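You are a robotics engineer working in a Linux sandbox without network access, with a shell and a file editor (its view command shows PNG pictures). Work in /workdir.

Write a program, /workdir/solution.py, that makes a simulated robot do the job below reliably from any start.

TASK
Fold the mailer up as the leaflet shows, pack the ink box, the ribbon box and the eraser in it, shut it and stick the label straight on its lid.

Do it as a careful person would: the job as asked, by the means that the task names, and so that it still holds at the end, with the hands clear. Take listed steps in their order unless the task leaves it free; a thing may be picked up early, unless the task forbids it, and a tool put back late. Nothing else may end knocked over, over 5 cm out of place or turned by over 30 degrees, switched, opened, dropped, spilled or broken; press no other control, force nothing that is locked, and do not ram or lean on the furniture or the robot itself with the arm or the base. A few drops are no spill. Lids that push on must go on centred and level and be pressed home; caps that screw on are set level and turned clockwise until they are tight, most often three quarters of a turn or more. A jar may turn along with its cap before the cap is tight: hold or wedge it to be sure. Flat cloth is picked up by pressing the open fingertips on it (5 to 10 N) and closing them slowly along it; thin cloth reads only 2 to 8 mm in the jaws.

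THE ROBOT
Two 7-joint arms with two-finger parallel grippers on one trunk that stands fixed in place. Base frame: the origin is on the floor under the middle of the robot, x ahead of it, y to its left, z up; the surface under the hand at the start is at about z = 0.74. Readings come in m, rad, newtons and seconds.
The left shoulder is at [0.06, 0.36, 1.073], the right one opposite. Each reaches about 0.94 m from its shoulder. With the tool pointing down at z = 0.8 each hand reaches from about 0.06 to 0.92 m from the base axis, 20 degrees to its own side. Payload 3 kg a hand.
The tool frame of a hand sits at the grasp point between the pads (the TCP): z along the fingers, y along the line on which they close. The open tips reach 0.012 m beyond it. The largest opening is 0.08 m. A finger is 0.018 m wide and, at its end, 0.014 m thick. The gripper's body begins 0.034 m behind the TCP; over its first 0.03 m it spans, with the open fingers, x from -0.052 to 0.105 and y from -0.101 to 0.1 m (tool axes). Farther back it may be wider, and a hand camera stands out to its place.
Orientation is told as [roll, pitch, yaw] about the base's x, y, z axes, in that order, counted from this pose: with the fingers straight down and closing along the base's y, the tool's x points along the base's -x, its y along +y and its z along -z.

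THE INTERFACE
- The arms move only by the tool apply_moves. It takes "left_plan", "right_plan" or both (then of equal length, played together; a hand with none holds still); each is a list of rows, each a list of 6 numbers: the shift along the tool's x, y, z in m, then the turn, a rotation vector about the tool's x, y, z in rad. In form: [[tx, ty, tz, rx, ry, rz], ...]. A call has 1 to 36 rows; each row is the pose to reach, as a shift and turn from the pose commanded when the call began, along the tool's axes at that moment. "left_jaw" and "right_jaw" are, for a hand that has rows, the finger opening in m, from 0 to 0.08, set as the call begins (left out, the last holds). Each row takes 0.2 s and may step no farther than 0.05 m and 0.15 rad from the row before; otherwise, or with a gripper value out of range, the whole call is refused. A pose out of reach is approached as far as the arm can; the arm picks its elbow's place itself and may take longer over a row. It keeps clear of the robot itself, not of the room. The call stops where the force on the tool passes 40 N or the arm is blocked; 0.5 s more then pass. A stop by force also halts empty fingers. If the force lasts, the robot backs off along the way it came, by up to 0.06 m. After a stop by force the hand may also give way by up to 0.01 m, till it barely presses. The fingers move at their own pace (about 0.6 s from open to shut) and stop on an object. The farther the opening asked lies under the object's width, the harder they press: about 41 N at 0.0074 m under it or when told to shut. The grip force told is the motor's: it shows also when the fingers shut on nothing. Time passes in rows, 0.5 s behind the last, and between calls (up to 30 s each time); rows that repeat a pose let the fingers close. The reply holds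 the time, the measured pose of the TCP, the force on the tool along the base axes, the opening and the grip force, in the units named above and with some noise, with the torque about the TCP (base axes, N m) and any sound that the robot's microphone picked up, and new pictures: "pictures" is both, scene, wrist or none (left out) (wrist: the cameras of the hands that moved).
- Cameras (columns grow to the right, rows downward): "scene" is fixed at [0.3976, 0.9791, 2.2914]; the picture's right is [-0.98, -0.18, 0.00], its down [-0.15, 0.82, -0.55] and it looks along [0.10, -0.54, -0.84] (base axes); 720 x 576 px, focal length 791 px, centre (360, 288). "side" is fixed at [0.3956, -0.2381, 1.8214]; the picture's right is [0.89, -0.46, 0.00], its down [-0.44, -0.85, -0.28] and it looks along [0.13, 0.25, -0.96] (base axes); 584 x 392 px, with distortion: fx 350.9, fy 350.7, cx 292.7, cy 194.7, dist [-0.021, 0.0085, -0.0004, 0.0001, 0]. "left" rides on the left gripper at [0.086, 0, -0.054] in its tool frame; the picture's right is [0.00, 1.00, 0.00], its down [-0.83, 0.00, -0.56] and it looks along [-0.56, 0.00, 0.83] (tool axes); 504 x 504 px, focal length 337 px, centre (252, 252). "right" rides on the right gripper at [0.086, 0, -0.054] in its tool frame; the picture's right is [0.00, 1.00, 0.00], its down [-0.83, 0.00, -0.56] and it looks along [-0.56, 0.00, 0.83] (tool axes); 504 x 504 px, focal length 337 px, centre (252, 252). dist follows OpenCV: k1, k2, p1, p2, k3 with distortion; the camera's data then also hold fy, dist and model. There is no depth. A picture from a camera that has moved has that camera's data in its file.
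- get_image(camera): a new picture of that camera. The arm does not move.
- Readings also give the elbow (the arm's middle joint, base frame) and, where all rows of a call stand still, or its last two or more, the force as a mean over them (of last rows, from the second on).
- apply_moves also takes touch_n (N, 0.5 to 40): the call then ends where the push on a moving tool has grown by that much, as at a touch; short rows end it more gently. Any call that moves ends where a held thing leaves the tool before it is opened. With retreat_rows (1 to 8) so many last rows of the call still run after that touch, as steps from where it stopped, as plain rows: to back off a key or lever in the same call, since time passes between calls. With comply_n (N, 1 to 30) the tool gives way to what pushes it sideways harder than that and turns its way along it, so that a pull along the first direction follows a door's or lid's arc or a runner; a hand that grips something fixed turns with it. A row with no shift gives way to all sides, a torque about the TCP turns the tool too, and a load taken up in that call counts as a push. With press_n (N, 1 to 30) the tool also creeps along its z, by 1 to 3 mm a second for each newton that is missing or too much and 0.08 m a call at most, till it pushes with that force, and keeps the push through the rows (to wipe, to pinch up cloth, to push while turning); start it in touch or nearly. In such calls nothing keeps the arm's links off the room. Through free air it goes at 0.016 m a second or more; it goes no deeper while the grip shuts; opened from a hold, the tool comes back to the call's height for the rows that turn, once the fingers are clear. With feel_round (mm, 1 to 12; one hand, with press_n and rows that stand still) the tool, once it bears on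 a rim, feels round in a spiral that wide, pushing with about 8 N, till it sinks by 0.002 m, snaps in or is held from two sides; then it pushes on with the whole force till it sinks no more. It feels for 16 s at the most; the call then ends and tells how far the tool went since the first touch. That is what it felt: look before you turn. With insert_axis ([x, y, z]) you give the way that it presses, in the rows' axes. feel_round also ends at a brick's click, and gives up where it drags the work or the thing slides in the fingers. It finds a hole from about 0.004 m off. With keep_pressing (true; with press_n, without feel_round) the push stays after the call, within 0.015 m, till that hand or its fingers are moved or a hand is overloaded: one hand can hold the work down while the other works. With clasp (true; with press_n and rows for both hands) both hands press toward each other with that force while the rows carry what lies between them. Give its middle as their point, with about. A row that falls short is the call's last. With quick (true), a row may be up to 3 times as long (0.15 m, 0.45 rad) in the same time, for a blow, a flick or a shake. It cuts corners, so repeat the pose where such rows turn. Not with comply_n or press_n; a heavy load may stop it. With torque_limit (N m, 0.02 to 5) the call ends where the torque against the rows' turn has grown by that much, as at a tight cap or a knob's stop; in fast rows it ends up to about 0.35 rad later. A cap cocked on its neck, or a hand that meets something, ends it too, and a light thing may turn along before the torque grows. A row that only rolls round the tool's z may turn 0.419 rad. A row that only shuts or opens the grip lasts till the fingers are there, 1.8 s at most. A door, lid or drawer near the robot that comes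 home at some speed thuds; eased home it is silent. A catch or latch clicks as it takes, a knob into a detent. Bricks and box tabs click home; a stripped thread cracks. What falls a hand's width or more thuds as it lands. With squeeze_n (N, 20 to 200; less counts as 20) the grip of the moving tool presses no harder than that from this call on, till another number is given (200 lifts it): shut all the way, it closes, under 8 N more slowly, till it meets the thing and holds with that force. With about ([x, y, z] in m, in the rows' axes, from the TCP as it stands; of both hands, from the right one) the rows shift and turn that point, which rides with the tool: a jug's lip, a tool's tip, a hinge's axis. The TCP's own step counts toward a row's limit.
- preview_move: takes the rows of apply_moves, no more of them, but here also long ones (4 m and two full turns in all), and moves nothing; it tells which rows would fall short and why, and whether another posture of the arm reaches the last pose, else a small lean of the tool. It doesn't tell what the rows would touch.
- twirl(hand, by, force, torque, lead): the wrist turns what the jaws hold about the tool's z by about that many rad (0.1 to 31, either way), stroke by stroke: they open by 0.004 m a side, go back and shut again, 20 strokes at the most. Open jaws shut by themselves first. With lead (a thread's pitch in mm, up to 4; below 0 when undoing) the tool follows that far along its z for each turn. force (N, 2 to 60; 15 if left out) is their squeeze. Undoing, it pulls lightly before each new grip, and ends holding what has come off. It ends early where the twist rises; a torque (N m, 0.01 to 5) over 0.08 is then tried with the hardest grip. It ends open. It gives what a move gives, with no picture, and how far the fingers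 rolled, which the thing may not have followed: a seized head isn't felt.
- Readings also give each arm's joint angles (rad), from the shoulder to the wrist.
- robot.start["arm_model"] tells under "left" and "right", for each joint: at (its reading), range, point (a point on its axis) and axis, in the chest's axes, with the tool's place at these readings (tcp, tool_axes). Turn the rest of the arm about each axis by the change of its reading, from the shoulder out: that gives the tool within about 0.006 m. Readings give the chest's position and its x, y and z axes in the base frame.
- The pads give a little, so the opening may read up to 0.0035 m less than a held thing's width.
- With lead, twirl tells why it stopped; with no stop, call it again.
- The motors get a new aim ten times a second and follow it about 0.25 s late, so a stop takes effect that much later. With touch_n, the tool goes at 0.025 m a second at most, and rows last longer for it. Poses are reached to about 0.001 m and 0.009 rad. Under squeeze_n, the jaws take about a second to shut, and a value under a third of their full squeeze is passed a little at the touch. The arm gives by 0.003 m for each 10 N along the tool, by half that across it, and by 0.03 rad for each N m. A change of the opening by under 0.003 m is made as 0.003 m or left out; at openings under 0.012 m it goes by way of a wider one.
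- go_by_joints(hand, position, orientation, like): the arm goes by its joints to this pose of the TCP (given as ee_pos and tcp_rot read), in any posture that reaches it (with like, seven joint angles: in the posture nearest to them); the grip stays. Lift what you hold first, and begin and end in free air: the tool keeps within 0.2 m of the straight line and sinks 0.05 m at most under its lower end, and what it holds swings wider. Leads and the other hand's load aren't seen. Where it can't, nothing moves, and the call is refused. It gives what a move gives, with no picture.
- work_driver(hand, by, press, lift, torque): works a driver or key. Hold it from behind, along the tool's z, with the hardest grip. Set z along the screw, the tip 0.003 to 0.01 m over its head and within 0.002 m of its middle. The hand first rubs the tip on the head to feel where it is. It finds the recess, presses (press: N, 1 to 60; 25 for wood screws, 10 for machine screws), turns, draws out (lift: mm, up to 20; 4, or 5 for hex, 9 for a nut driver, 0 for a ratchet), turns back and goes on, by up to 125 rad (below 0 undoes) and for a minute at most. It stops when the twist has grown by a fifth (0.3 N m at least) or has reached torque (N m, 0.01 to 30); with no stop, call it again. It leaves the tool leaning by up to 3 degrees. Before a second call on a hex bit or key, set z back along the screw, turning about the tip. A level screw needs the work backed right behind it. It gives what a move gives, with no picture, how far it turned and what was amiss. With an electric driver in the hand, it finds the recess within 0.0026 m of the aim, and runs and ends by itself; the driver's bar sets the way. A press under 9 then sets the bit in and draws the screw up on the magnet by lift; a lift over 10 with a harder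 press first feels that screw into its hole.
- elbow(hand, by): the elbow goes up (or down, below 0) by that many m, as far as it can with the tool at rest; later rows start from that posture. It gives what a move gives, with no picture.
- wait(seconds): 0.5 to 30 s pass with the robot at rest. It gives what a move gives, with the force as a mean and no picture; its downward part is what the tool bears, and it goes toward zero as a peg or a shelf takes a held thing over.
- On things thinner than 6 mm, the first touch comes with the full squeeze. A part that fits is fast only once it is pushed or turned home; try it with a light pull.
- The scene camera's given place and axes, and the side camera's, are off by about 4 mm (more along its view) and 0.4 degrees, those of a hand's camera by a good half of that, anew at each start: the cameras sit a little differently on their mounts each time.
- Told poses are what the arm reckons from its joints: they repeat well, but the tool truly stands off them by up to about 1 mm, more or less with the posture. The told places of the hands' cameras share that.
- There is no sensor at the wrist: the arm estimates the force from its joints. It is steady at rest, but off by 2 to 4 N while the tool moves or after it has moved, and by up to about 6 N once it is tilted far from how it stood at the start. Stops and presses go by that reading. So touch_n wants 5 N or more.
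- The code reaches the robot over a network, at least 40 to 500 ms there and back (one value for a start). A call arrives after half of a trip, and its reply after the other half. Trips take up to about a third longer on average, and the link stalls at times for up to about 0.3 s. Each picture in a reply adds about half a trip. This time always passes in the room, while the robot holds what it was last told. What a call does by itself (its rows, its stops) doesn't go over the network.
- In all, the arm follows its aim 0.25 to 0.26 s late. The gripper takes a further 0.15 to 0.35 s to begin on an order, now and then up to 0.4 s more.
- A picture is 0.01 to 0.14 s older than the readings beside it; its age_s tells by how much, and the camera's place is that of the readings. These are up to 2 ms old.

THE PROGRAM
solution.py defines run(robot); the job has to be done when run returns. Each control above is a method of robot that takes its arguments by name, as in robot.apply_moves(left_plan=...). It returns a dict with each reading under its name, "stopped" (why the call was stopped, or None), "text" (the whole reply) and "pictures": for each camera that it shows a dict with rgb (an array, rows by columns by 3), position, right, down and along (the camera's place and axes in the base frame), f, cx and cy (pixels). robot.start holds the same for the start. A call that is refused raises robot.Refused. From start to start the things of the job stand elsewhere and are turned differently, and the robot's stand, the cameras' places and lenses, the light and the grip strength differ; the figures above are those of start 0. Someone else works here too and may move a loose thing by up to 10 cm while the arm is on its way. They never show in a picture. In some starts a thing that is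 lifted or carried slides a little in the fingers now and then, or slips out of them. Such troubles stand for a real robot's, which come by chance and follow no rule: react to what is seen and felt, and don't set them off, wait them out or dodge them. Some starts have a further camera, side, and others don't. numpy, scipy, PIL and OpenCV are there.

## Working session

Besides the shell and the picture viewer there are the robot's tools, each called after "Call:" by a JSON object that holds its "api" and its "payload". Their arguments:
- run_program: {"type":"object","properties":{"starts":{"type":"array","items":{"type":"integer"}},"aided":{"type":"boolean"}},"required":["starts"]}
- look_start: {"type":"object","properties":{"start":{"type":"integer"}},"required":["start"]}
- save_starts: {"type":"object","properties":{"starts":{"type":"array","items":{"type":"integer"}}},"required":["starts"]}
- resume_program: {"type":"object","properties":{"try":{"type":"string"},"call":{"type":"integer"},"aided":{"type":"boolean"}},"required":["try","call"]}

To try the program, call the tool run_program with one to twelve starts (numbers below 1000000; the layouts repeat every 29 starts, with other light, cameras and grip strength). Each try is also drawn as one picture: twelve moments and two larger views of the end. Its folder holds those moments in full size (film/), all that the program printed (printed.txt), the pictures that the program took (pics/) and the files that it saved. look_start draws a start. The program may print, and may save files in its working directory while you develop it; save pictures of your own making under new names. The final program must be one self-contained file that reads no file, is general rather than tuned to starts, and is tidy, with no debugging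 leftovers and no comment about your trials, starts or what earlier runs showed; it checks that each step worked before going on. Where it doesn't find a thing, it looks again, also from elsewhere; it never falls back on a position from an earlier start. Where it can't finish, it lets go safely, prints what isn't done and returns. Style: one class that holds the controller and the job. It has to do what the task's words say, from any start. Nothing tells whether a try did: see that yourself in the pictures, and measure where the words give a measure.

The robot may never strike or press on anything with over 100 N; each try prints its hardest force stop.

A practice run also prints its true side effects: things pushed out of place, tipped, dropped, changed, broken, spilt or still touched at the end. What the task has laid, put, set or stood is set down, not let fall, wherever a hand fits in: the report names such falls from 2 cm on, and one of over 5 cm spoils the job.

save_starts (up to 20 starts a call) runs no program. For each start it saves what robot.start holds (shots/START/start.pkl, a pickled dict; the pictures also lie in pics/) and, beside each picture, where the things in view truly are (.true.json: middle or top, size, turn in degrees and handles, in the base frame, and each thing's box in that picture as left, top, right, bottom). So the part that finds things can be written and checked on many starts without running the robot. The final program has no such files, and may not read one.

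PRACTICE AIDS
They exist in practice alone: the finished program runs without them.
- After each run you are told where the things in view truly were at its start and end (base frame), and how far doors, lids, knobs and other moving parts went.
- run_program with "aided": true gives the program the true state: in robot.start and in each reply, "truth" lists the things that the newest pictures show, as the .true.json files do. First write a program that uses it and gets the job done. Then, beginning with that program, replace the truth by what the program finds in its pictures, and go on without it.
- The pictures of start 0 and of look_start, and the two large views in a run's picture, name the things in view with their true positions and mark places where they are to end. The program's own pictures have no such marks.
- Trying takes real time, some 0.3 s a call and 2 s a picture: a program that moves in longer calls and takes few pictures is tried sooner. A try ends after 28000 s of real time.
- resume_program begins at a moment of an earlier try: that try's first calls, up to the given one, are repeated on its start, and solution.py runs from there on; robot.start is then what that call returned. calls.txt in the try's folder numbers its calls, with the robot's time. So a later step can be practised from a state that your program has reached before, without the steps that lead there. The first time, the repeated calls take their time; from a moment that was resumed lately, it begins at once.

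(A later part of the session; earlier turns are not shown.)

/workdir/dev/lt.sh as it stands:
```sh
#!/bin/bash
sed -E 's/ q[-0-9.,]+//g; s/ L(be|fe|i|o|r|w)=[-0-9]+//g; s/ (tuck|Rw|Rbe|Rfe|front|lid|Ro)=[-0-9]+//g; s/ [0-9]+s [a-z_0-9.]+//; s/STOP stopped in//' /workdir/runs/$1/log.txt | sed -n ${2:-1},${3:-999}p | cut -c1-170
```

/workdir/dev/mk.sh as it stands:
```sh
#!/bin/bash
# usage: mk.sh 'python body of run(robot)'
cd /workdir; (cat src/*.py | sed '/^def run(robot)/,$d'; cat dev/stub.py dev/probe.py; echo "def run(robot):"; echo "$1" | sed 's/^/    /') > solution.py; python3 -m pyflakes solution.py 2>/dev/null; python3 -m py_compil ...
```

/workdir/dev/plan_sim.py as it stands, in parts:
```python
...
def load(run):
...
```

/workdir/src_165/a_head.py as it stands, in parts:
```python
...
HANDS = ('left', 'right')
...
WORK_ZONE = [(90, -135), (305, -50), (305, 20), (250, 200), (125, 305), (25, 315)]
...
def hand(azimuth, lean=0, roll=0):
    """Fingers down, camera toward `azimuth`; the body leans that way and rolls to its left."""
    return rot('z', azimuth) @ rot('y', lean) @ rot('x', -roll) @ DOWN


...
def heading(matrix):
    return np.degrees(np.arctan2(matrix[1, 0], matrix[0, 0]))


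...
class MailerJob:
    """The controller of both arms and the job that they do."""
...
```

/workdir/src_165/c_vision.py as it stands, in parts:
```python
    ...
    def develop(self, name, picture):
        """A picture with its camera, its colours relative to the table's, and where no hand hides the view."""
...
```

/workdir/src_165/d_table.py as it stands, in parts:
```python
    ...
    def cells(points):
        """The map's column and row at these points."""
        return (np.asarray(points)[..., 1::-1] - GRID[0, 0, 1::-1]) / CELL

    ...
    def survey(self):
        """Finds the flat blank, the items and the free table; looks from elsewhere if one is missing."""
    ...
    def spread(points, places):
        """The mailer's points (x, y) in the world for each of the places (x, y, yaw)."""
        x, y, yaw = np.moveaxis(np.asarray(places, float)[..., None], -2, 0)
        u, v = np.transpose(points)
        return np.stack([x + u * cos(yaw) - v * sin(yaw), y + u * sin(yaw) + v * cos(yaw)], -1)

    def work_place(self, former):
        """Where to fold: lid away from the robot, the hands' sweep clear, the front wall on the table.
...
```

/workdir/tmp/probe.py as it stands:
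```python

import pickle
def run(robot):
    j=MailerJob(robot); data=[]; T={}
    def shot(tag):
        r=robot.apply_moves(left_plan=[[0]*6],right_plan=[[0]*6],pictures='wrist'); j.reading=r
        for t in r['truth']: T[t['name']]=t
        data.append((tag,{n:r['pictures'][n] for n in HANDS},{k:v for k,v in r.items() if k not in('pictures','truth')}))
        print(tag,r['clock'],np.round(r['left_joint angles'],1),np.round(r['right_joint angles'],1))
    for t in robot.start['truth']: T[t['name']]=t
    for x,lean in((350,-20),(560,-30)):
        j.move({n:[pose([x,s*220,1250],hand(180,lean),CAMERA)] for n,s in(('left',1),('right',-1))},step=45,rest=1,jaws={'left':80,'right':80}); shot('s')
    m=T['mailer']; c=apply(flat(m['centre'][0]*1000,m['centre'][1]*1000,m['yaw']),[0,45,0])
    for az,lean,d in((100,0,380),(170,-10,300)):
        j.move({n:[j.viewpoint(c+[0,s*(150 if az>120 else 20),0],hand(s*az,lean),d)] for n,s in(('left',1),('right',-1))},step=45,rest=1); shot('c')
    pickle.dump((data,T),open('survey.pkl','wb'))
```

```bash
cd /workdir; cat src/a_head.py; grep -n "" runs/166_start410/calls.txt | awk '{print $0}' | grep -n "get_image" | tail -30; ls runs/166_start410/pics | tail -40
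```

```text
"""Folds the mailer, packs it, shuts it and labels it.

Lengths are in mm and angles in degrees. A hand's pose is a 4x4 matrix with the tool's axes
and its origin between the fingertips. The mailer's frame has its origin under the middle of
the base panel, y toward the lid and z up.
"""
import re

import cv2
import numpy as np
from scipy.optimize import least_squares
from scipy.spatial.transform import Rotation

TABLE = 740.0
TIP = 12.0
PIXEL = 0.5
HANDS = ('left', 'right')
SIGN = {'left': -1, 'right': 1}
PARTNER = {'left': 'right', 'right': 'left'}
SHOULDER = {name: np.array([60, -360 * sign, 1073]) for name, sign in SIGN.items()}
WRIST = 219
DOWN = np.diag([1.0, -1.0, -1.0])
CAMERA = np.array([86.0, 0.0, -54.0 - TIP])
CAMERA_AXIS = np.array([-0.56, 0.0, 0.83])

CARD = 3.0
# name: parent, direction away from the hinge, the hinge's place in that direction, outline when flat
MIDDLE_PANELS = {
    'base': (None, None, None, [(93.3, -51.5), (93.3, 51.5)]),
    'front': ('base', (0, -1), 51.5, [(90, -107.5), (90, -51.5)]),
    'back': ('base', (0, 1), 51.5, [(90, 51.5), (90, 108.3)]),
    'lid': ('back', (0, 1), 108.3, [(82, 108.3), (82, 208)]),
    'tuck': ('lid', (0, 1), 208, [(76.5, 208), (76.5, 236), (74.5, 244.5), (70, 250.5), (62, 255.5), (54, 257)]),
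}
EAR = [(90, 54), (132.5, 54), (136, 58), (136, 89), (113, 103.5), (90, 105)]
SIDE_PANELS = {
    'front ear': ('front', 90, [(x, -y) for x, y in EAR]),
    'back ear': ('back', 90, EAR),
    'wing': ('lid', 82, [(82, 110), (90, 111.5), (99, 116), (108, 123.5), (120, 138), (128.5, 152), (128.5, 183),
                         (82, 199)]),
    'outer': ('base', 93.3, [(93.3, -52.5), (150.4, -52.5), (150.4, 52.5), (93.3, 52.5)]),
    'ridge': ('outer', 150.4, [(150.4, -48.5), (157.1, -48.5), (157.1, 48.5), (150.4, 48.5)]),
    'inner': ('ridge', 157.1, [(157.1, -48.3), (210, -45.7), (210, 45.7), (157.1, 48.3)]),
}
PANELS = {name: (parent, out, hinge, np.array(half + [(-x, y) for x, y in half[::-1]]))
          for name, (parent, out, hinge, half) in MIDDLE_PANELS.items()}
PANELS.update({f'{side} {name}': (parent if parent in MIDDLE_PANELS else f'{side} {parent}', (sign, 0), hinge,
                                  np.array(outline) * [sign, 1])
               for side, sign in SIGN.items() for name, (parent, hinge, outline) in SIDE_PANELS.items()})
HINGES = list(PANELS)[1:]
ITEMS = {'ink box': (72, 44, 18), 'ribbon box': (76, 40, 17), 'eraser': (66, 30, 17)}
# item: its place (x, y) in the tray, and the roll and height of the fingertips that lay it there
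SLOTS = {'ink box': (-40, 4, 12, 15), 'ribbon box': (42, 4, -12, 15), 'eraser': (2, 8, 0, 21)}
# The bearings and distances by which an item that lies awkwardly may be shifted.
SHIFTS = range(0, 360, 30), (50, 80, 110, 140)
FEEDER = 59
# The bright and dark patches of the feeder, seen from above: weight, span across the label, span along it.
FEEDER_SHADES = [(1, (-26, 26), (-36, 36)), (0.4, (-28, 28), (54, 76)), (-0.4, (-30, 30), (-56, -47)),
                 (-0.5, (36, 43), (-5, 45)), (-0.5, (-43, -36), (-5, 45))]
# The ways to hold the label: the hand's azimuth and lean.
LABEL_GRIPS = [(0, 0), (0, -25), (180, 0), (180, -35), (180, -50), (0, -45)]
AIR = (560, -300, TABLE + 230)

CELL = 5
GRID = np.array([[(x, y, TABLE) for y in range(-700, 750, CELL)] for x in range(100, 1050, CELL)])
# What the hands sweep while they fold, in the mailer's frame: near the table, and lower than an item.
WORK_ZONE = [(90, -135), (305, -50), (305, 20), (250, 200), (125, 305), (25, 315)]
LOW_ZONE = [(90, -140), (280, -50), (280, 20), (150, 200), (40, 290)]
BEHIND_LID = [(170, 100), (170, 400)]
HAND_OUTLINE = np.array([(x, y, -44) for x in (-26, 0, 26) for y in np.linspace(-102, 102, 9)]
                        + [(x, y, -55) for x in (-53, 65, 106) for y in (-19, 19)])


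def cos(degrees):
    return np.cos(np.radians(degrees))


def sin(degrees):
    return np.sin(np.radians(degrees))


def spin(vector):
    """The turn given by a rotation vector in rad."""
    return cv2.Rodrigues(np.asarray(vector, float))[0]


def rot(axis, degrees):
    """The turn about the axis 'x', 'y' or 'z'."""
    return spin(np.radians(degrees) * np.eye(3)['xyz'.index(axis)])


def pose(point, turn=np.eye(3), at=(0, 0, 0)):
    """The pose with this turn whose own point `at` lies at `point`."""
    matrix = np.eye(4)
    matrix[:3, :3] = turn
    matrix[:3, 3] = np.asarray(point, float) - turn @ np.asarray(at, float)
    return matrix


def hand(azimuth, lean=0, roll=0):
    """Fingers down, camera toward `azimuth`; the body leans that way and rolls to its left."""
    return rot('z', azimuth) @ rot('y', lean) @ rot('x', -roll) @ DOWN


def flat(x, y, yaw):
    """A frame on the table."""
    return pose([x, y, TABLE], rot('z', yaw))


def polar(radius, degrees, across=0):
    """The point at `radius` along a ray and `across` behind it (clockwise)."""
    return np.array([radius * cos(degrees) + across * sin(degrees), radius * sin(degrees) - across * cos(degrees)])


def raised(target, height):
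    return pose([0, 0, height]) @ target


def at_least(target, height):
    """The pose, raised to this height over the table if it is lower."""
    return raised(target, max(TABLE + height - target[2, 3], 0))


def heading(matrix):
    return np.degrees(np.arctan2(matrix[1, 0], matrix[0, 0]))


def corners(*spans):
    return np.stack(np.meshgrid(*spans), -1).reshape(-1, len(spans))


def apply(matrix, points):
    return np.asarray(points, float) @ matrix[:3, :3].T + matrix[:3, 3]


def climb(score, place, steps):
    """The frame in the plane of `place` with the best score nearby, by ever smaller shifts and turns."""
    for step in steps:
        moves = [pose([x, y, 0], rot('z', yaw)) for x, y, yaw in step * np.r_[np.eye(3), -np.eye(3)]]
        for _ in range(15):
            best = max([place] + [place @ move for move in moves], key=score)
            if best is place:
                break
            place = best
    return place


def wrap(degrees, period=360):
    return (degrees + period / 2) % period - period / 2


class MailerJob:
    """The controller of both arms and the job that they do."""

    def __init__(self, robot):
        self.robot = robot
        self.reading = robot.start
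        self.aim = {name: self.measured(name) for name in HANDS}
        self.jaw = {}
        self.mount = {name: np.eye(4) for name in HANDS}
        self.grey = {}
        self.brown = {name: np.array([0.23, -0.015]) for name in HANDS}
        self.base = None
        self.main, self.other = 'right', 'left'
        self.items = {}
        self.label = self.way = self.grip = self.edge = self.room = self.footing = None
        self.awkward = set()
        self.angle = dict.fromkeys(HINGES, 0.0)
        self.creased = set()
        self.clicks = 0
        self.ajar = False

364_left.json
364_left.png
364_right.json
364_right.png
411_left.json
411_left.png
411_right.json
411_right.png
435_left.json
435_left.png
435_right.json
435_right.png
461_left.json
461_left.png
461_right.json
461_right.png
487_left.json
487_left.png
487_right.json
487_right.png
524_left.json
524_left.png
524_right.json
524_right.png
525_left.json
525_left.png
525_right.json
525_right.png
645_left.json
645_left.png
645_right.json
645_right.png
648_left.json
648_left.png
648_right.json
648_right.png
649_left.json
649_left.png
649_right.json
649_right.png
```

```bash
cd /workdir; python3 - <<'E'
import pickle,glob,numpy as np,re
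for r in sorted(glob.glob('runs/1[23456]*_start*')):
    fs=glob.glob(r+'/state_*.pkl')
    if len(fs)<15: continue
    fs.sort(key=lambda f:int(re.findall(r'state_(\d+)',f)[0]))
    for f in fs:
        S=pickle.load(open(f,'rb'))
        if S['angle']['front']>30:
            b=S['base']; st=int(r.split('start')[1])
            print(r[5:],st%29,b[:2,3].round(),S['edge']); break
E
ls -t runs/166_start410/pics/*right.png | sort | tr '\n' ' ' | sed 's#runs/166_start410/pics/##g'
```

```text
121_start120 4 [376.   4.] 245.0
121_start121 5 [368. 149.] 240.0
128_start121 5 [369. 145.] 245.0
128_start130 14 [444. 138.] 295.0
128_start138 22 [436.  18.] 240.0
128_start140 24 [373.  29.] 195.0
128_start142 26 [417. 169.] 245.0
128_start145 0 [481.  49.] 340.0
128_start147 2 [366.  75.] 195.0
128_start149 4 [375.  -1.] 245.0
128_start150 5 [373. 145.] 245.0
128_start171 26 [417. 175.] 245.0
128_start179 5 [373. 145.] 245.0
128_start208 5 [373. 149.] 245.0
129_start135 19 [485.  19.] 340.0
129_start138 22 [432.  19.] 240.0
129_start139 23 [458. 145.] 295.0
129_start140 24 [367.  30.] 195.0
129_start152 7 [378.  24.] 245.0
129_start167 22 [436.  18.] 240.0
129_start169 24 [365.  64.] 195.0
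129_start178 4 [377.  -1.] 245.0
133_start291 1 [378.  59.] 195.0
133_start292 2 [363.  74.] 195.0
133_start294 4 [373.  -1.] 245.0
133_start295 5 [378. 144.] 245.0
133_start296 6 [479. 149.] 340.0
133_start312 22 [436.  24.] 245.0
133_start314 24 [370.  59.] 195.0
133_start316 26 [425. 177.] 245.0
133_start317 27 [378. 116.] 195.0
133_start321 2 [365.  79.] 195.0
133_start324 5 [373. 149.] 245.0
143_start320 1 [374.  55.] 195.0
143_start322 3 [533. 150.] 395.0
143_start323 4 [397.  19.] 250.0
143_start325 6 [468.  64.] 305.0
143_start333 14 [447. 140.] 295.0
143_start341 22 [433.  19.] 245.0
143_start342 23 [461. 150.] 295.0
143_start343 24 [375.  29.] 195.0
143_start345 26 [403. 173.] 245.0
143_start346 27 [378. 110.] 195.0
143_start350 2 [366.  80.] 200.0
143_start353 5 [372. 149.] 245.0
146_start322 3 [534. 150.] 395.0
146_start346 27 [378. 104.] 195.0
146_start356 8 [453.  90.] 295.0
146_start360 12 [467.  89.] 295.0
146_start362 14 [445. 140.] 295.0
146_start363 15 [493.  18.] 345.0
163_start362 14 [446. 140.] 295.0
164_start380 3 [539. 150.] 395.0
164_start384 7 [382.  19.] 245.0
164_start398 21 [450.  19.] 295.0
000_right.png 005_right.png 011_right.png 052_right.png 069_right.png 077_right.png 086_right.png 101_right.png 108_right.png 115_right.png 130_right.png 136_right.png 142_right.png 156_right.png 162_right.png 168_right.png 183_right.png 190_right.png 196_right.png 209_right.png 214_right.png 250_right.png 255_right.png 274_right.png 279_right.png 286_right.png 300_right.png 305_right.png 322_right.png 326_right.png 332_right.png 364_right.png 411_right.png 435_right.png 461_right.png 487_right.png 524_right.png 525_right.png 645_right.png 648_right.png 649_right.png 
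```

```bash
cd /workdir; cat dev/plan_sim.py | head -50; cat dev/lib.py | head -40; cat runs/166_start410/pics/005_right.json; sed -n 1,75p src/c_vision.py
```

```text
# offline check of make_room on saved first surveys, with noisy item positions
import sys,pickle,glob,os,numpy as np
SRC=sys.argv[1]
exec(''.join(open(f).read() for f in sorted(glob.glob('/workdir/%s/*.py'%SRC))))
class R: pass
class Sim(MailerJob):
    def mark(s,*a): pass
    def withdraw(s,*a): pass
    def let_go(s,*a): pass
    def recover(s,t): s.log.append('!'+str(t)[:12])
    def survey(s):
        s.n+=1; s.base=pose([*s.rng.normal(0,1.5,2),0])@s.tb
        s.items={k:pose([*s.bias[k]+s.rng.normal(0,1,2),0])@v for k,v in s.true.items()}
    def pick(s,name,item,anyhow=False):
        s.items[item]=s.true[item]; m,t,_=s.grip_pose(name,item,s.items[item],anyhow); s.aim[name]=t
        return np.linalg.inv(s.items[item])@t
    def set_down(s,name,item,grip,there,lift):
        s.true[item]=s.items[item]=there@np.linalg.inv(grip); s.log.append(item[0])
    def slide_blank(s,route):
        c,p=s.pins(route)
        if not c: raise RuntimeError('no room')
        s.tb=flat(*route[c-1]); s.log.append('S')
def load(run):
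    cache='/workdir/tmp/sv_%s.pkl'%run
    if os.path.exists(cache): return pickle.load(open(cache,'rb'))
    F=sorted(glob.glob('/workdir/runs/%s/look_*.pkl'%run))[:4]; j=None; V=[]
    for f in F:
        name,pic,reading,_,_=pickle.load(open(f,'rb'))
        if j is None: r=R(); r.start=reading; j=MailerJob(r); j.mark=lambda *a:None
        j.reading=reading; V.append(j.develop(name,pic))
    j.overview=lambda shift:V; j.survey()
    S={k:v for k,v in j.__dict__.items() if k not in('robot','overview','mark')}; pickle.dump(S,open(cache,'wb')); return S
seen=set()
for d in sorted(glob.glob('/workdir/runs/1[2-4]*_start*'),reverse=True):
    run=os.path.basename(d); lay=int(run.split('start')[1])%29
    F=sorted(glob.glob(d+'/look_0[01]*_right.pkl'))
    if len(F)<2 or lay in seen or lay%2!=int(sys.argv[2]): continue
    try: S=load(run)
    except Exception as e: print(run,'skip',repr(e)[:60]); continue
    seen.add(lay); out=[]
    for seed in range(2):
        j=Sim.__new__(Sim); j.__dict__.update(pickle.loads(pickle.dumps(S))); j.rng=np.random.default_rng(seed); j.log=[]; j.n=0
        j.tb=j.base; j.true=dict(j.items); j.bias={k:j.rng.uniform(-6,6,2) for k in ITEMS}
        try: j.make_room(); ok=''
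        except RuntimeError as e: ok=' FAIL'
        out.append('%d:%s%s'%(j.n,''.join(j.log),ok))
    print(lay,run,out,j.base[:2,3].round(),{k[0]:(v[:2,3].round().tolist(),round(j.grip_pose(j.packer(k),k,v)[0])) for k,v in j.true.items()},flush=True)
import numpy as np, os, sys, time, json, re
from scipy.spatial.transform import Rotation as Rot
R0=np.diag([-1.,1,-1]); D=np.pi/180
def rpy(r,p,y): return Rot.from_euler('xyz',[r,p,y]).as_matrix()@R0
def Rx(a): return Rot.from_rotvec([a*D,0,0]).as_matrix()
def Ry(a): return Rot.from_rotvec([0,a*D,0]).as_matrix()
def Rz(a): return Rot.from_rotvec([0,0,a*D]).as_matrix()
SH={'mailer front wall':'F','mailer back wall':'B','mailer lid':'lid','mailer tuck flap':'tuck'}
for s_,n_ in(('left','L'),('right','R')):
    for a_,b_ in(('front ear','fe'),('back ear','be'),('outer wall','o'),('wall top','t'),('inner wall','i'),('lid wing','w')):
        SH[f'mailer {s_} {a_}']=n_+b_
class C:
    def __init__(s,robot):
        s.r=robot; s.last=robot.start; s.cmd={}; s.T={}; s.n=0; s.jaw={}; s.held=set()
        for h in('left','right'): s.sync(h)
        s.upd(robot.start)
    def upd(s,r):
        s.now={t['name']:t for t in r.get('truth',[])}; s.T.update(s.now)
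    def meas(s,h): return np.array(s.last[h+'_ee_pos']), rpy(*s.last[h+'_tcp_rot'])
    def sync(s,h): s.cmd[h]=s.meas(h)
    def frame(s):
        m=s.T['mailer']; a=m['yaw']; c=np.array(m['centre']); 
        s.Mo=np.array([c[0],c[1],0.74]); s.MR=Rz(a)
    def W(s,p,R):
        "mailer frame mm (tip point) -> world TCP"
        Rw=s.MR@R
        return s.Mo+s.MR@(np.array(p,float)/1000)-Rw@np.array([0,0,0.012]),Rw
    def tip(s,h):
        p,R=s.meas(h); return s.MR.T@(p+R@np.array([0,0,.012])-s.Mo)*1000
    def rep(s,tag='',hs=('left','right')):
        o=f"[{s.n}] {tag} t={s.last.get('clock')} "
        for h in hs:
            o+=f"{h[0]}:{np.round(s.tip(h),1).tolist()} F{np.round(s.MR.T@np.array(s.last[h+'_wrist_force']),1).tolist()} o{s.last[h+'_opening']*1000:.1f} "
        if s.last.get('stopped'): o+=' STOP '+str(s.last['stopped'])[8:80]
        for l in s.last['text'].split('\n'):
            if any(w in l for w in('sound','click','heard','short','thud')): o+=' | '+l[:200]
        m=s.now.get('mailer')
        if m: o+=f" M{m['centre']} y{m['yaw']} t{m['tilt']} "
        o+=' '.join(f"{SH[n]}={t['now']:.0f}" for n,t in sorted(s.now.items(),key=lambda x:SH.get(x[0],'')) if n in SH and abs(t['now'])>0.5)
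        print(o,flush=True)
{"position": [0.3999, -0.2802, 1.2503], "right": [0.0035, 1.0, 0.0013], "down": [0.994, -0.0036, 0.1098], "along": [0.1098, 0.0009, -0.994], "f": 337.1, "cx": 252.0, "cy": 252.0, "age_s": 0.112}    # ---------------------------------------------------------------- seeing

    def camera(self, view):
        """The calibrated pose of the camera that took the picture."""
        return view['told'] @ self.mount[view['hand']]

    def project(self, view, points):
        local = apply(np.linalg.inv(self.camera(view)), points)
        return view['f'] * local[..., :2] / np.maximum(local[..., 2:], 1) + (view['cx'], view['cy']) - PIXEL

    @staticmethod
    def sample(image, pixels, outside=0):
        pixels = pixels.astype(np.float32)
        return cv2.remap(image, pixels[..., 0], pixels[..., 1], cv2.INTER_LINEAR, borderValue=outside)

    @staticmethod
    def paint(image, pixels, value=1):
        """Fills the convex hull of the pixels."""
        cv2.fillConvexPoly(image, cv2.convexHull(np.round(16 * pixels.clip(-4000, 4000)).astype(np.int32)),
                           value, shift=4)

    def hand_parts(self, name):
        """The corners of boxes that enclose the hand."""
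        half = 500 * self.reading[name + '_opening']
        boxes = [[(-12, 12), (sign * (half - 2), sign * (half + depth)), span]
                 for sign in (-1, 1) for depth, span in ((18, (-20, 2)), (30, (-50, -18)))]
        boxes += [[(-30, 30), (-105, 105), (-115, -44)], [(-55, 108), (-22, 22), (-105, -50)],
                  [(-55, 55), (-55, 55), (-280, -115)]]
        return [apply(self.measured(name), corners(*box)) for box in boxes]

    def develop(self, name, picture):
        """A picture with its camera, its colours relative to the table's, and where no hand hides the view."""
        axes = np.array([picture['right'], picture['down'], picture['along']]).T
        told = pose(1000 * np.array(picture['position']), Rotation.from_matrix(axes).as_matrix())
        view = {'hand': name, 'told': told, 'f': picture['f'], 'cx': picture['cx'], 'cy': picture['cy']}
        hidden = np.zeros(picture['rgb'].shape[:2], np.uint8)
        ahead = np.linalg.inv(view['told'])
        for owner in HANDS:
            for part in self.hand_parts(owner)[:4 if owner == name else None]:
                if apply(ahead, part)[:, 2].min() > 5:
                    self.paint(hidden, self.project(view, part))
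        view['clear'] = 1 - cv2.dilate(hidden, np.ones((9, 9), np.uint8))
        rgb = cv2.GaussianBlur(picture['rgb'].astype(np.float32), (0, 0), 0.7) + 2
        if name not in self.grey:
            pixels = self.project(view, GRID[(abs(GRID[..., 0] - 550) < 150) & (abs(GRID[..., 1]) < 500)][None])
            colours = self.sample(rgb, pixels)[self.sample(view['clear'], pixels) > 0]
            shares = colours / colours.sum(1, keepdims=True)
            grey = np.full(3, 1 / 3)
            for width in (0.07, 0.04, 0.02, 0.02):
                grey = np.median(shares[np.linalg.norm(shares - grey, axis=1) < width], axis=0)
            self.grey[name] = 3 * grey
        rgb /= self.grey[name].astype(np.float32)
        view['light'] = rgb.mean(2)
        view['level'] = np.median(view['light'])
        red, green, blue = np.moveaxis(rgb / view['light'][..., None], 2, 0)
        view['tint'] = np.dstack([(red - blue) / 2, (red + blue) / 2 - green])
        view['card'] = self.cardness(view)
        return view

    def look(self, names=HANDS):
        """Fresh views from these hands."""
        self.reading = self.robot.apply_moves(**{name + '_plan': [[0.0] * 6] for name in names}, pictures='wrist')
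        return [self.develop(name, self.reading['pictures'][name]) for name in names]

    def cardness(self, view):
        """From 0 to 1: how much each pixel has the card's colour."""
        brown = self.brown[view['hand']]
        share = view['tint'] @ brown / (brown @ brown)
        aside = np.linalg.norm(view['tint'] - share[..., None] * brown, axis=2)
        return (np.clip((share - 0.3) / 0.4, 0, 1) * (aside < 0.1) * (share < 1.9)).astype(np.float32)

    @staticmethod
    def panel_frames(base, angle):
        frames = {'base': base}
        for name in HINGES:
```

```bash
cd /workdir; cat > dev/sv410.py <<'E'
import sys,json,glob,numpy as np
from PIL import Image
exec(''.join(open(f).read() for f in sorted(glob.glob('/workdir/src/*.py'))))
run=sys.argv[1]; pairs=[tuple(a.split(',')) for a in sys.argv[2:]]
def pic(n,h):
    d=json.load(open(f'/workdir/runs/{run}/pics/{n}_{h}.json')); d['rgb']=np.array(Image.open(f'/workdir/runs/{run}/pics/{n}_{h}.png').convert('RGB')); return d
def reading(n):
    r={}
    for h in HANDS:
        d=pic(n,h); A=np.array([d['right'],d['down'],d['along']]).T
        C=np.array([[0,1,0],[-.83,0,-.56],[-.56,0,.83]]).T; T=Rotation.from_matrix(A@np.linalg.inv(C)).as_matrix()
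        r[h+'_ee_pos']=np.array(d['position'])-T@[.086,0,-.054]; r[h+'_tcp_rot']=Rotation.from_matrix(T@hand(180).T).as_euler('xyz'); r[h+'_opening']=.08
    return r
class R: pass
j=None; ims=[]; goal=None
for p in pairs:
    V=[]
    for n in p:
        rd=reading(n)
        if j is None: r=R(); r.start=rd; j=MailerJob(r); j.mark=lambda *a:None
        j.reading=rd; V+=[j.develop(h,pic(n,h)) for h in HANDS]
    j.overview=lambda s:V
    try: j.survey()
    except RuntimeError as e: print(p,e); continue
    goal=j.work_place(goal)
    print(p,j.base[:2,3].round(),round(heading(j.base)),'edge',j.edge,'goal',goal,'fresh',j.work_place(None),{k[0]:v[:2,3].round().tolist() for k,v in j.items.items()})
    im=np.uint8(np.clip(j.room*2+100,0,255)); im[j.room<0]=0; im=cv2.cvtColor(im,cv2.COLOR_GRAY2BGR)
    z=np.array(WORK_ZONE + [(-x, y) for x, y in WORK_ZONE[::-1]])
    cv2.polylines(im,[np.int32(j.cells(j.spread(z,goal)))],True,(0,0,255)); cv2.polylines(im,[np.int32(j.cells(j.spread(z,[375,0,-90])))],True,(0,200,0))
    ims.append(im[::-1,::-1])
while len(ims)%3: ims.append(ims[0]*0)
cv2.imwrite('/workdir/tmp/a.png',cv2.resize(np.vstack([np.hstack(ims[i:i+3]) for i in range(0,len(ims),3)]),None,fx=1.5,fy=1.5))
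E
python3 dev/sv410.py 166_start410 005,011 069,077 101,108 130,136 156,162 183,190 209,214 250,255 274,279 300,305
```

```text
('005', '011') [412. -49.] 19 edge 240.0 goal [370. 125. -90.] fresh [370. 125. -90.] {'i': [364.0, 311.0], 'r': [540.0, 187.0], 'e': [339.0, -245.0]}
('069', '077') [412. -49.] 19 edge 240.0 goal [370. 125. -90.] fresh [370. 125. -90.] {'i': [453.0, 448.0], 'r': [563.0, 355.0], 'e': [310.0, -264.0]}
('101', '108') [390. -50.] -10 edge 245.0 goal [370. 125. -90.] fresh [375.   0. -90.] {'i': [453.0, 448.0], 'r': [562.0, 355.0], 'e': [310.0, -264.0]}
('130', '136') [403.  81.] -16 edge 240.0 goal [370. 125. -90.] fresh [370. 125. -90.] {'i': [453.0, 448.0], 'r': [562.0, 355.0], 'e': [310.0, -264.0]}
('156', '162') [364. 138.] -78 edge 240.0 goal [400.  25. -90.] fresh [400.  25. -90.] {'i': [453.0, 448.0], 'r': [562.0, 355.0], 'e': [310.0, -264.0]}
('183', '190') [364. 138.] -78 edge 240.0 goal [370. 125. -90.] fresh [370. 125. -90.] {'i': [453.0, 448.0], 'r': [562.0, 354.0], 'e': [538.0, -267.0]}
('209', '214') [374.   0.] -90 edge 240.0 goal [370. 125. -90.] fresh [370. 125. -90.] {'i': [452.0, 447.0], 'r': [563.0, 355.0], 'e': [538.0, -266.0]}
('250', '255') [374.   0.] -90 edge 245.0 goal [370. 125. -90.] fresh [370. 125. -90.] {'i': [483.0, 476.0], 'r': [562.0, 371.0], 'e': [538.0, -266.0]}
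('274', '279') [374.   0.] -90 edge 240.0 goal [370. 125. -90.] fresh [370. 125. -90.] {'i': [483.0, 476.0], 'r': [573.0, 404.0], 'e': [539.0, -266.0]}
('300', '305') [375. 174.] -90 edge 240.0 goal [370. 125. -90.] fresh [370. 125. -90.] {'i': [483.0, 476.0], 'r': [573.0, 404.0], 'e': [538.0, -266.0]}
```

View /workdir/tmp/a.png

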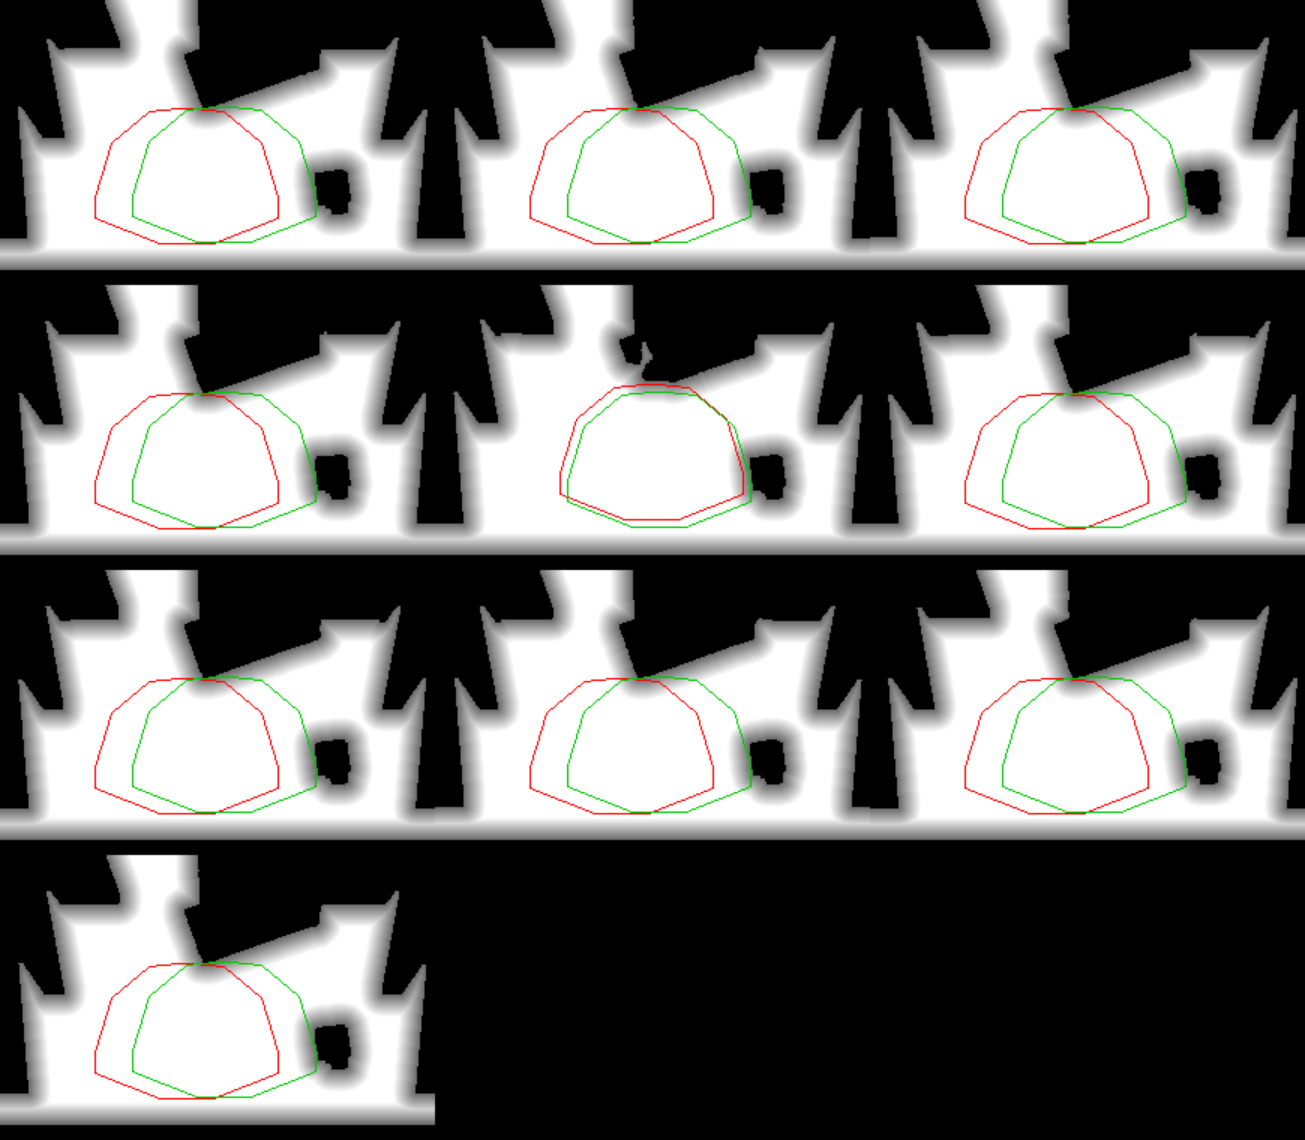

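```bash
cd /workdir; dev/mk.sh 'MailerJob.work_place=lambda s,f: np.array([375.,175.,-90.])
dev(robot,ALL[:5])'
```

```text
(no output)
```

Call:
{"api": "run_program", "payload": {"starts": [410,411], "aided": true}}

```text
start 410: the program ran to its end; ended at 1233 s after 536 calls; force stops 2, the hardest at 44 N; side effects: none; picture: runs/167_start410/film.png
truly, at the start (base frame, m): mailer middle [0.413, -0.049, 0.741], turned 19.0 degrees; ink box middle [0.361, 0.313, 0.749], turned -81.0 degrees; mailer inside top [0.412, -0.045, 0.743], turned 19.0 degrees; ribbon box middle [0.539, 0.192, 0.748], turned 159.0 degrees; eraser middle [0.341, -0.247, 0.748], turned -28.0 degrees; label middle [0.38, -0.369, 0.799], turned -82.0 degrees; label feeder middle [0.417, -0.364, 0.775], turned -82.0 degrees; mailer front wall middle [0.44, -0.124, 0.741], turned to 0.0 degrees (shut 90.0, open 0.0); mailer left front ear middle [0.333, -0.16, 0.741], turned to -0.0 degrees (shut 90.0, open 0.0); mailer right front ear middle [0.545, -0.086, 0.741], turned to -0.0 degrees (shut 90.0, open 0.0); mailer left outer wall middle [0.298, -0.089, 0.741], turned to -0.0 degrees (shut 90.0, open 0.0); mailer left wall top middle [0.268, -0.1, 0.741], turned to -0.0 degrees (shut 90.0, open 0.0); mailer right lid wing middle [0.458, 0.135, 0.741], turned to 0.0 degrees (shut 90.0, open 0.0); mailer left inner wall middle [0.239, -0.11, 0.741], turned to -0.0 degrees (shut 90.0, open 0.0); mailer right outer wall middle [0.529, -0.009, 0.741], turned to -0.0 degrees (shut 90.0, open 0.0); mailer right back ear middle [0.494, 0.062, 0.741], turned to 0.0 degrees (shut 90.0, open 0.0)
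truly, at the end (base frame, m): mailer middle [0.398, 0.227, 0.741], turned -92.0 degrees; ink box middle [0.402, 0.27, 0.752], turned -2.0 degrees; mailer inside top [0.402, 0.226, 0.743], turned -92.0 degrees; ribbon box middle [0.397, 0.183, 0.751], turned 177.0 degrees; eraser middle [0.408, 0.223, 0.751], turned -2.0 degrees; label middle [0.38, -0.369, 0.799], turned -82.0 degrees; mailer right lid wing middle [0.472, 0.122, 0.842], turned to -0.6 degrees (shut 90.0, open 0.0); mailer left lid wing middle [0.477, 0.327, 0.842], turned to 0.0 degrees (shut 90.0, open 0.0); mailer tuck flap middle [0.511, 0.223, 0.907], turned to -1.3 degrees (shut 90.0, open 0.0); mailer right wall top middle [0.395, 0.136, 0.799], turned to 87.1 degrees (shut 90.0, open 0.0); mailer left wall top middle [0.4, 0.317, 0.799], turned to 89.2 degrees (shut 90.0, open 0.0); mailer lid middle [0.474, 0.224, 0.842], turned to -28.3 degrees (shut 90.0, open 0.0); mailer right back ear middle [0.425, 0.136, 0.769], turned to 89.4 degrees (shut 90.0, open 0.0); mailer right outer wall middle [0.395, 0.133, 0.77], turned to 89.5 degrees (shut 90.0, open 0.0); mailer right inner wall middle [0.395, 0.14, 0.771], turned to 92.2 degrees (shut 90.0, open 0.0); mailer left back ear middle [0.43, 0.316, 0.769], turned to 89.4 degrees (shut 90.0, open 0.0)
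truly, parts that move: mailer front wall turns from 90 (shut) to 0 (open) degrees: 0 at the start, 0 to 151.6 on the way, 89.9 at the end; mailer left front ear turns from 90 (shut) to 0 (open) degrees: -0 at the start, -36.6 to 145.5 on the way, 89.4 at the end; mailer right front ear turns from 90 (shut) to 0 (open) degrees: -0 at the start, -36.6 to 171.3 on the way, 89.4 at the end; mailer left outer wall turns from 90 (shut) to 0 (open) degrees: -0 at the start, -0 to 90.5 on the way, 89.5 at the end; mailer left wall top turns from 90 (shut) to 0 (open) degrees: -0 at the start, -1.6 to 90.5 on the way, 89.2 at the end; mailer right lid wing turns from 90 (shut) to 0 (open) degrees: 0 at the start, -0.7 to 0.1 on the way, -0.6 at the end; mailer left inner wall turns from 90 (shut) to 0 (open) degrees: -0 at the start, -0 to 154.6 on the way, 90.1 at the end; mailer right outer wall turns from 90 (shut) to 0 (open) degrees: -0 at the start, -0 to 90.6 on the way, 89.5 at the end
trouble: a pose is out of reach
trouble: a pose is out of reach
trouble: a pose is out of reach
trouble: a pose is out of reach
trouble: stopped in row 13 (right hand): the force on the tool passed its limit at 44 N (the readings are from after the stop); the commanded pose is now the measured one
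trouble: the ribbon box was not caught

start 411: the program ran to its end; ended at 820 s after 406 calls; force stops 1, the hardest at 40 N; side effects: none; picture: runs/167_start411/film.png
truly, at the start (base frame, m): mailer middle [0.343, 0.099, 0.741], turned -89.0 degrees; ink box middle [0.6, 0.305, 0.749], turned 147.0 degrees; mailer inside top [0.347, 0.099, 0.743], turned -89.0 degrees; ribbon box middle [0.447, 0.388, 0.748], turned -24.0 degrees; eraser middle [0.38, -0.286, 0.748], turned -8.0 degrees; label middle [0.559, -0.169, 0.799], turned -73.0 degrees; label feeder middle [0.595, -0.158, 0.775], turned -73.0 degrees; mailer right lid wing middle [0.503, -0.001, 0.741], turned to 0.0 degrees (shut 90.0, open 0.0); mailer left lid wing middle [0.501, 0.204, 0.741], turned to 0.0 degrees (shut 90.0, open 0.0); mailer left back ear middle [0.42, 0.213, 0.741], turned to 0.0 degrees (shut 90.0, open 0.0); mailer right back ear middle [0.423, -0.012, 0.741], turned to 0.0 degrees (shut 90.0, open 0.0); mailer left inner wall middle [0.341, 0.284, 0.741], turned to -0.0 degrees (shut 90.0, open 0.0); leaflet middle [0.782, 0.029, 0.873], turned -88.0 degrees; mailer left wall top middle [0.341, 0.253, 0.741], turned to -0.0 degrees (shut 90.0, open 0.0); mailer right inner wall middle [0.345, -0.085, 0.741], turned to -0.0 degrees (shut 90.0, open 0.0); mailer left outer wall middle [0.342, 0.221, 0.741], turned to -0.0 degrees (shut 90.0, open 0.0)
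truly, at the end (base frame, m): mailer middle [0.371, 0.198, 0.741], turned -87.0 degrees; ink box middle [0.603, 0.419, 0.749], turned 146.0 degrees; mailer inside top [0.375, 0.198, 0.743], turned -87.0 degrees; ribbon box middle [0.492, 0.459, 0.748], turned -25.0 degrees; eraser middle [0.38, -0.286, 0.748], turned -8.0 degrees; label middle [0.559, -0.169, 0.799], turned -73.0 degrees; mailer right lid wing middle [0.491, 0.101, 0.828], turned to -0.2 degrees (shut 90.0, open 0.0); mailer left lid wing middle [0.48, 0.306, 0.828], turned to 0.0 degrees (shut 90.0, open 0.0); mailer tuck flap middle [0.532, 0.206, 0.886], turned to -1.5 degrees (shut 90.0, open 0.0); mailer right inner wall middle [0.378, 0.056, 0.782], turned to 92.7 degrees (shut 90.0, open 0.0); mailer right back ear middle [0.424, 0.106, 0.776], turned to 79.1 degrees (shut 90.0, open 0.0); mailer left back ear middle [0.414, 0.295, 0.776], turned to 77.9 degrees (shut 90.0, open 0.0); mailer lid middle [0.485, 0.204, 0.828], turned to -4.4 degrees (shut 90.0, open 0.0); mailer left front ear middle [0.333, 0.291, 0.77], turned to 75.8 degrees (shut 90.0, open 0.0); mailer right wall top middle [0.379, 0.046, 0.756], turned to 12.5 degrees (shut 90.0, open 0.0); mailer right front ear middle [0.344, 0.107, 0.771], turned to 93.3 degrees (shut 90.0, open 0.0)
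truly, parts that move: mailer right lid wing turns from 90 (shut) to 0 (open) degrees: 0 at the start, -0.2 to 0 on the way, -0.2 at the end; mailer left lid wing turns from 90 (shut) to 0 (open) degrees: 0 at the start, 0 to 0 on the way, 0 at the end; mailer left back ear turns from 90 (shut) to 0 (open) degrees: 0 at the start, -1.4 to 147.2 on the way, 77.9 at the end; mailer right back ear turns from 90 (shut) to 0 (open) degrees: 0 at the start, -1.7 to 148.6 on the way, 79.1 at the end; mailer left inner wall turns from 90 (shut) to 0 (open) degrees: -0 at the start, -0 to 0.4 on the way, 0.2 at the end; mailer left wall top turns from 90 (shut) to 0 (open) degrees: -0 at the start, -0.4 to 0.1 on the way, -0.2 at the end; mailer right inner wall turns from 90 (shut) to 0 (open) degrees: -0 at the start, -0.1 to 154.5 on the way, 92.7 at the end; mailer left outer wall turns from 90 (shut) to 0 (open) degrees: -0 at the start, -0 to 0.8 on the way, 0 at the end
trouble: a pose is out of reach
trouble: a pose is out of reach
trouble: a pose is out of reach
trouble: a pose is out of reach
trouble: the mailer does not look as it should
FAILED roll_sides() the mailer does not look as it should
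```

```bash
cd /workdir; for r in 167_start410 167_start411; do echo == $r; grep -n -B1 "reach" runs/$r/log.txt | sed -E 's/ L(be|fe|i|o|r|w)=[-0-9]+//g; s/ (tuck|Rw|Rbe|Rfe|lid)=[-0-9]+//g' | cut -c1-420; cat runs/$r/marks.txt | cut -c1-150| tail -12; done
```

```text
== 167_start410
265-[264] 612s attempt.fold_ears R(31.6,-26.6,20.1) F(0,1,1) o69.9g0 q-0.5,0.7,0.6 M(-1,0,2 y0 t0) back=62 front=85
266:[265] 614s attempt.fold_ears R(70.1,-22.5,67.4) F(0,-0,-1) o69.9g0 q-0.6,0.6,0.6 M(-1,0,2 y0 t0) front=82 | right hand out of reach, approached as far as the arm can: row 7 (row 7: the arm would meet the other arm; short by 0.011 m and 0.0 rad)
267-[266] 616s recover.let_go R(70.2,-22.6,67.5) F(-0,-0,-1) o79.8g0 q-0.6,0.6,0.6 M(-1,0,2 y0 t0) front=82
268:[267] 617s let_go.glide R(70.2,-22.6,67.5) F(-0,-0,-1) o79.8g0 q-0.6,0.6,0.6 M(-1,0,2 y0 t0) front=82 | right hand out of reach, approached as far as the arm can: row 1 (row 1: the arm would meet the other arm; short by 0.017 m and 0.0 rad)
--
298-[297] 691s fold_side.lift_outer R(157.0,-15.1,22.5) F(-3,-3,0) o2.7g39 q0.3,0.1,0.5 M(-0,1,2 y-0 t0) front=90 Ri=86 Ro=1 Rr=2
299:[298] 696s fold_side.lift_outer R(124.5,-14.9,74.4) F(2,-2,-1) o2.7g38 q0.8,-0.5,0.9 M(-0,1,2 y-0 t0) front=90 Ri=45 Ro=56 | right hand out of reach, approached as far as the arm can: row 15 (row 15: the arm would meet the other arm; short by 0.003 m and 0.017 rad)
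300-[299] 698s recover.let_go R(124.2,-14.2,75.6) F(1,-1,-0) o22.4g0 q0.8,-0.5,0.9 M(1,1,2 y-0 t0) front=90 Ri=80 Ro=28 Rr=1
301:[300] 699s let_go.glide R(120.6,-10.1,96.0) F(1,-1,-1) o22.4g0 q0.9,-0.5,1.0 M(1,0,2 y-0 t0) front=90 Ri=82 Ro=25 Rr=1 | right hand out of reach, approached as far as the arm can: row 2 (row 2: the arm would meet the other arm; short by 0.012 m and 0.0 rad)
[386] 903s inspect 0.85 lid=-31 tuck=1 Ro=90 Rr=88 Ri=92 |  M(-0,-1,1 y0 t0) Lbe=80 Lfe=76 lid=-28 Rbe=89 Ri=91 Ro=90 Rr=88 tuck=-2
[386] 903s ok  M(-0,-1,1 y0 t0) Lbe=80 Lfe=76 lid=-28 Rbe=89 Ri=91 Ro=90 Rr=88 tuck=-2
[429] 1009s click  M(-0,2,1 y0 t0) front=90 Lbe=90 Lfe=90 Li=99 Lo=90 Lr=82 Rfe=89 Ri=92 Ro=90 Rr=87 | heard: click
[441] 1034s inspect 0.85 lid=-28 tuck=-1 Lo=92 Lr=88 Li=92 |  M(1,-2,1 y1 t0) Lbe=89 Lo=90 Lr=89 lid=-28 Rbe=89 Ro=90 Rr=87 tuck=-1
[441] 1034s ok  M(1,-2,1 y1 t0) Lbe=89 Lo=90 Lr=89 lid=-28 Rbe=89 Ro=90 Rr=87 tuck=-1
[441] 1034s roll_sides()  M(1,-2,1 y1 t0) Lbe=89 Lo=90 Lr=89 lid=-28 Rbe=89 Ro=90 Rr=87 tuck=-1
[460] 1076s ink box at [-44.   3.] 90  M(-1,-1,1 y1 t0) back=89 front=90 Li=90 Lr=89 lid=-28 Ri=92 Rr=87 tuck=-1
[484] 1119s ribbon box at [-139.  271.] -118  M(-1,-1,1 y1 t0) back=89 lid=-28 Rbe=89 Rr=87 tuck=-1
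[502] 1159s ribbon box at [43.  1.] -91  M(-1,-1,1 y-0 t0) back=89 front=90 Li=90 Lr=89 lid=-28 Ri=92 Rr=87 tuck=-1
[530] 1220s eraser at [ 3. 10.] -90  M(1,-0,1 y-0 t0) back=89 front=90 Li=90 Lr=89 lid=-28 Ri=92 Rr=87 tuck=-1
[536] 1232s inspect 0.85 lid=-29 tuck=-0 |  M(-0,-0,1 y-0 t0) Lbe=89 Lr=89 lid=-28 Rbe=89 Ri=92 Ro=90 Rr=87 tuck=-1
[536] 1232s pack_items()  M(-0,-0,1 y-0 t0) Lbe=89 Lr=89 lid=-28 Rbe=89 Ri=92 Ro=90 Rr=87 tuck=-1
== 167_start411
227-[226] 475s attempt.fold_ears R(31.3,-26.5,19.8) F(2,1,1) o69.9g1 q-0.5,0.7,0.6 M(0,-0,2 y0 t0) back=62 front=85
228:[227] 477s attempt.fold_ears R(69.7,-22.4,65.9) F(2,1,-1) o69.9g0 q-0.6,0.6,0.6 M(0,-0,2 y0 t0) front=81 | right hand out of reach, approached as far as the arm can: row 7 (row 7: the arm would meet the other arm; short by 0.012 m and 0.0 rad)
229-[228] 479s recover.let_go R(69.9,-22.6,66.0) F(1,1,-0) o80.0g0 q-0.6,0.6,0.6 M(0,-0,2 y0 t0) front=81
230:[229] 480s let_go.glide R(69.9,-22.6,66.0) F(2,1,-0) o80.0g0 q-0.6,0.6,0.6 M(0,-0,2 y0 t0) front=81 | right hand out of reach, approached as far as the arm can: row 1 (row 1: the arm would meet the other arm; short by 0.017 m and 0.0 rad)
--
260-[259] 548s fold_side.lift_outer R(156.5,-15.4,22.1) F(1,-1,1) o2.6g44 q0.1,0.3,0.5 M(-1,1,2 y0 t0) front=90 Ri=87 Rr=2
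261:[260] 553s fold_side.lift_outer R(125.7,-15.4,75.0) F(2,-1,-3) o2.6g44 q0.8,-0.5,0.9 M(-1,1,2 y0 t0) front=90 Ri=46 Ro=55 | right hand out of reach, approached as far as the arm can: row 15 (row 15: the arm would meet the other arm; short by 0.005 m and 0.017 rad)
262-[261] 555s recover.let_go R(125.6,-15.2,74.9) F(1,0,-1) o22.6g0 q0.8,-0.5,0.9 M(-1,1,2 y0 t0) front=90 Ri=80 Ro=27 Rr=1
263:[262] 556s let_go.glide R(117.9,-6.4,115.5) F(1,0,-1) o22.6g0 q1.0,-0.5,1.1 M(-1,1,2 y0 t0) front=90 Ri=80 Rr=2 | right hand out of reach, approached as far as the arm can: row 3 (row 3: the arm would meet the other arm; short by 0.008 m and 0.0 rad)
[316] 669s NO CLICK  M(-20,-17,2 y9 t0) back=76 front=87 Lbe=78 lid=14 Rbe=78 Rfe=95 Ri=154 Rr=26
[331] 694s NO CLICK  M(-21,-19,2 y10 t0) back=75 front=88 Lbe=78 lid=15 Rbe=78 Rfe=94 Ri=154 Rr=26
[346] 719s NO CLICK  M(-20,-21,2 y10 t0) back=73 front=84 Lbe=78 lid=15 Rbe=78 Rfe=93 Ri=154 Rr=26
[361] 744s NO CLICK  M(-20,-22,2 y11 t0) back=72 front=84 Lbe=78 lid=15 Rbe=78 Rfe=94 Ri=154 Rr=26
[376] 769s NO CLICK  M(-21,-23,2 y11 t0) back=72 front=85 Lbe=78 lid=15 Rbe=78 Rfe=93 Ri=154 Rr=26
[391] 801s inspect 0.45 lid=-65 tuck=57 Ro=12 Rr=13 Ri=93 |  M(1,-2,1 y-1 t0) Lbe=78 Lfe=76 lid=-4 Rbe=79 Rfe=93 Ri=93 Rr=12 tuck=-2
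[394] 804s inspect 0.33 lid=-63 tuck=36 Ro=15 Rr=13 Ri=94 |  M(1,-2,1 y-1 t0) Lbe=78 Lfe=76 lid=-4 Rbe=79 Rfe=93 Ri=93 Rr=12 tuck=-2
[397] 808s inspect 0.34 lid=-62 tuck=33 Ro=14 Rr=12 Ri=94 |  M(1,-3,1 y-1 t0) Lbe=78 Lfe=76 lid=-4 Rbe=79 Rfe=93 Ri=93 Rr=12 tuck=-2
[400] 812s inspect 0.38 lid=-61 tuck=34 Ro=14 Rr=11 Ri=95 |  M(0,-4,1 y-1 t0) Lbe=78 Lfe=76 lid=-4 Rbe=79 Rfe=93 Ri=93 Rr=12 tuck=-2
[403] 816s inspect 0.26 lid=-60 tuck=33 Ro=27 Rr=8 Ri=95 |  M(-0,-6,1 y-2 t0) Lbe=78 Lfe=76 lid=-4 Rbe=79 Rfe=93 Ri=93 Rr=12 tuck=-2
[406] 820s inspect 0.25 lid=-60 tuck=33 Ro=26 Rr=12 Ri=91 |  M(0,-6,1 y-2 t0) Lbe=78 Lfe=76 lid=-4 Rbe=79 Rfe=93 Ri=93 Rr=12 tuck=-2
[406] 820s fail  M(0,-6,1 y-2 t0) Lbe=78 Lfe=76 lid=-4 Rbe=79 Rfe=93 Ri=93 Rr=12 tuck=-2
```

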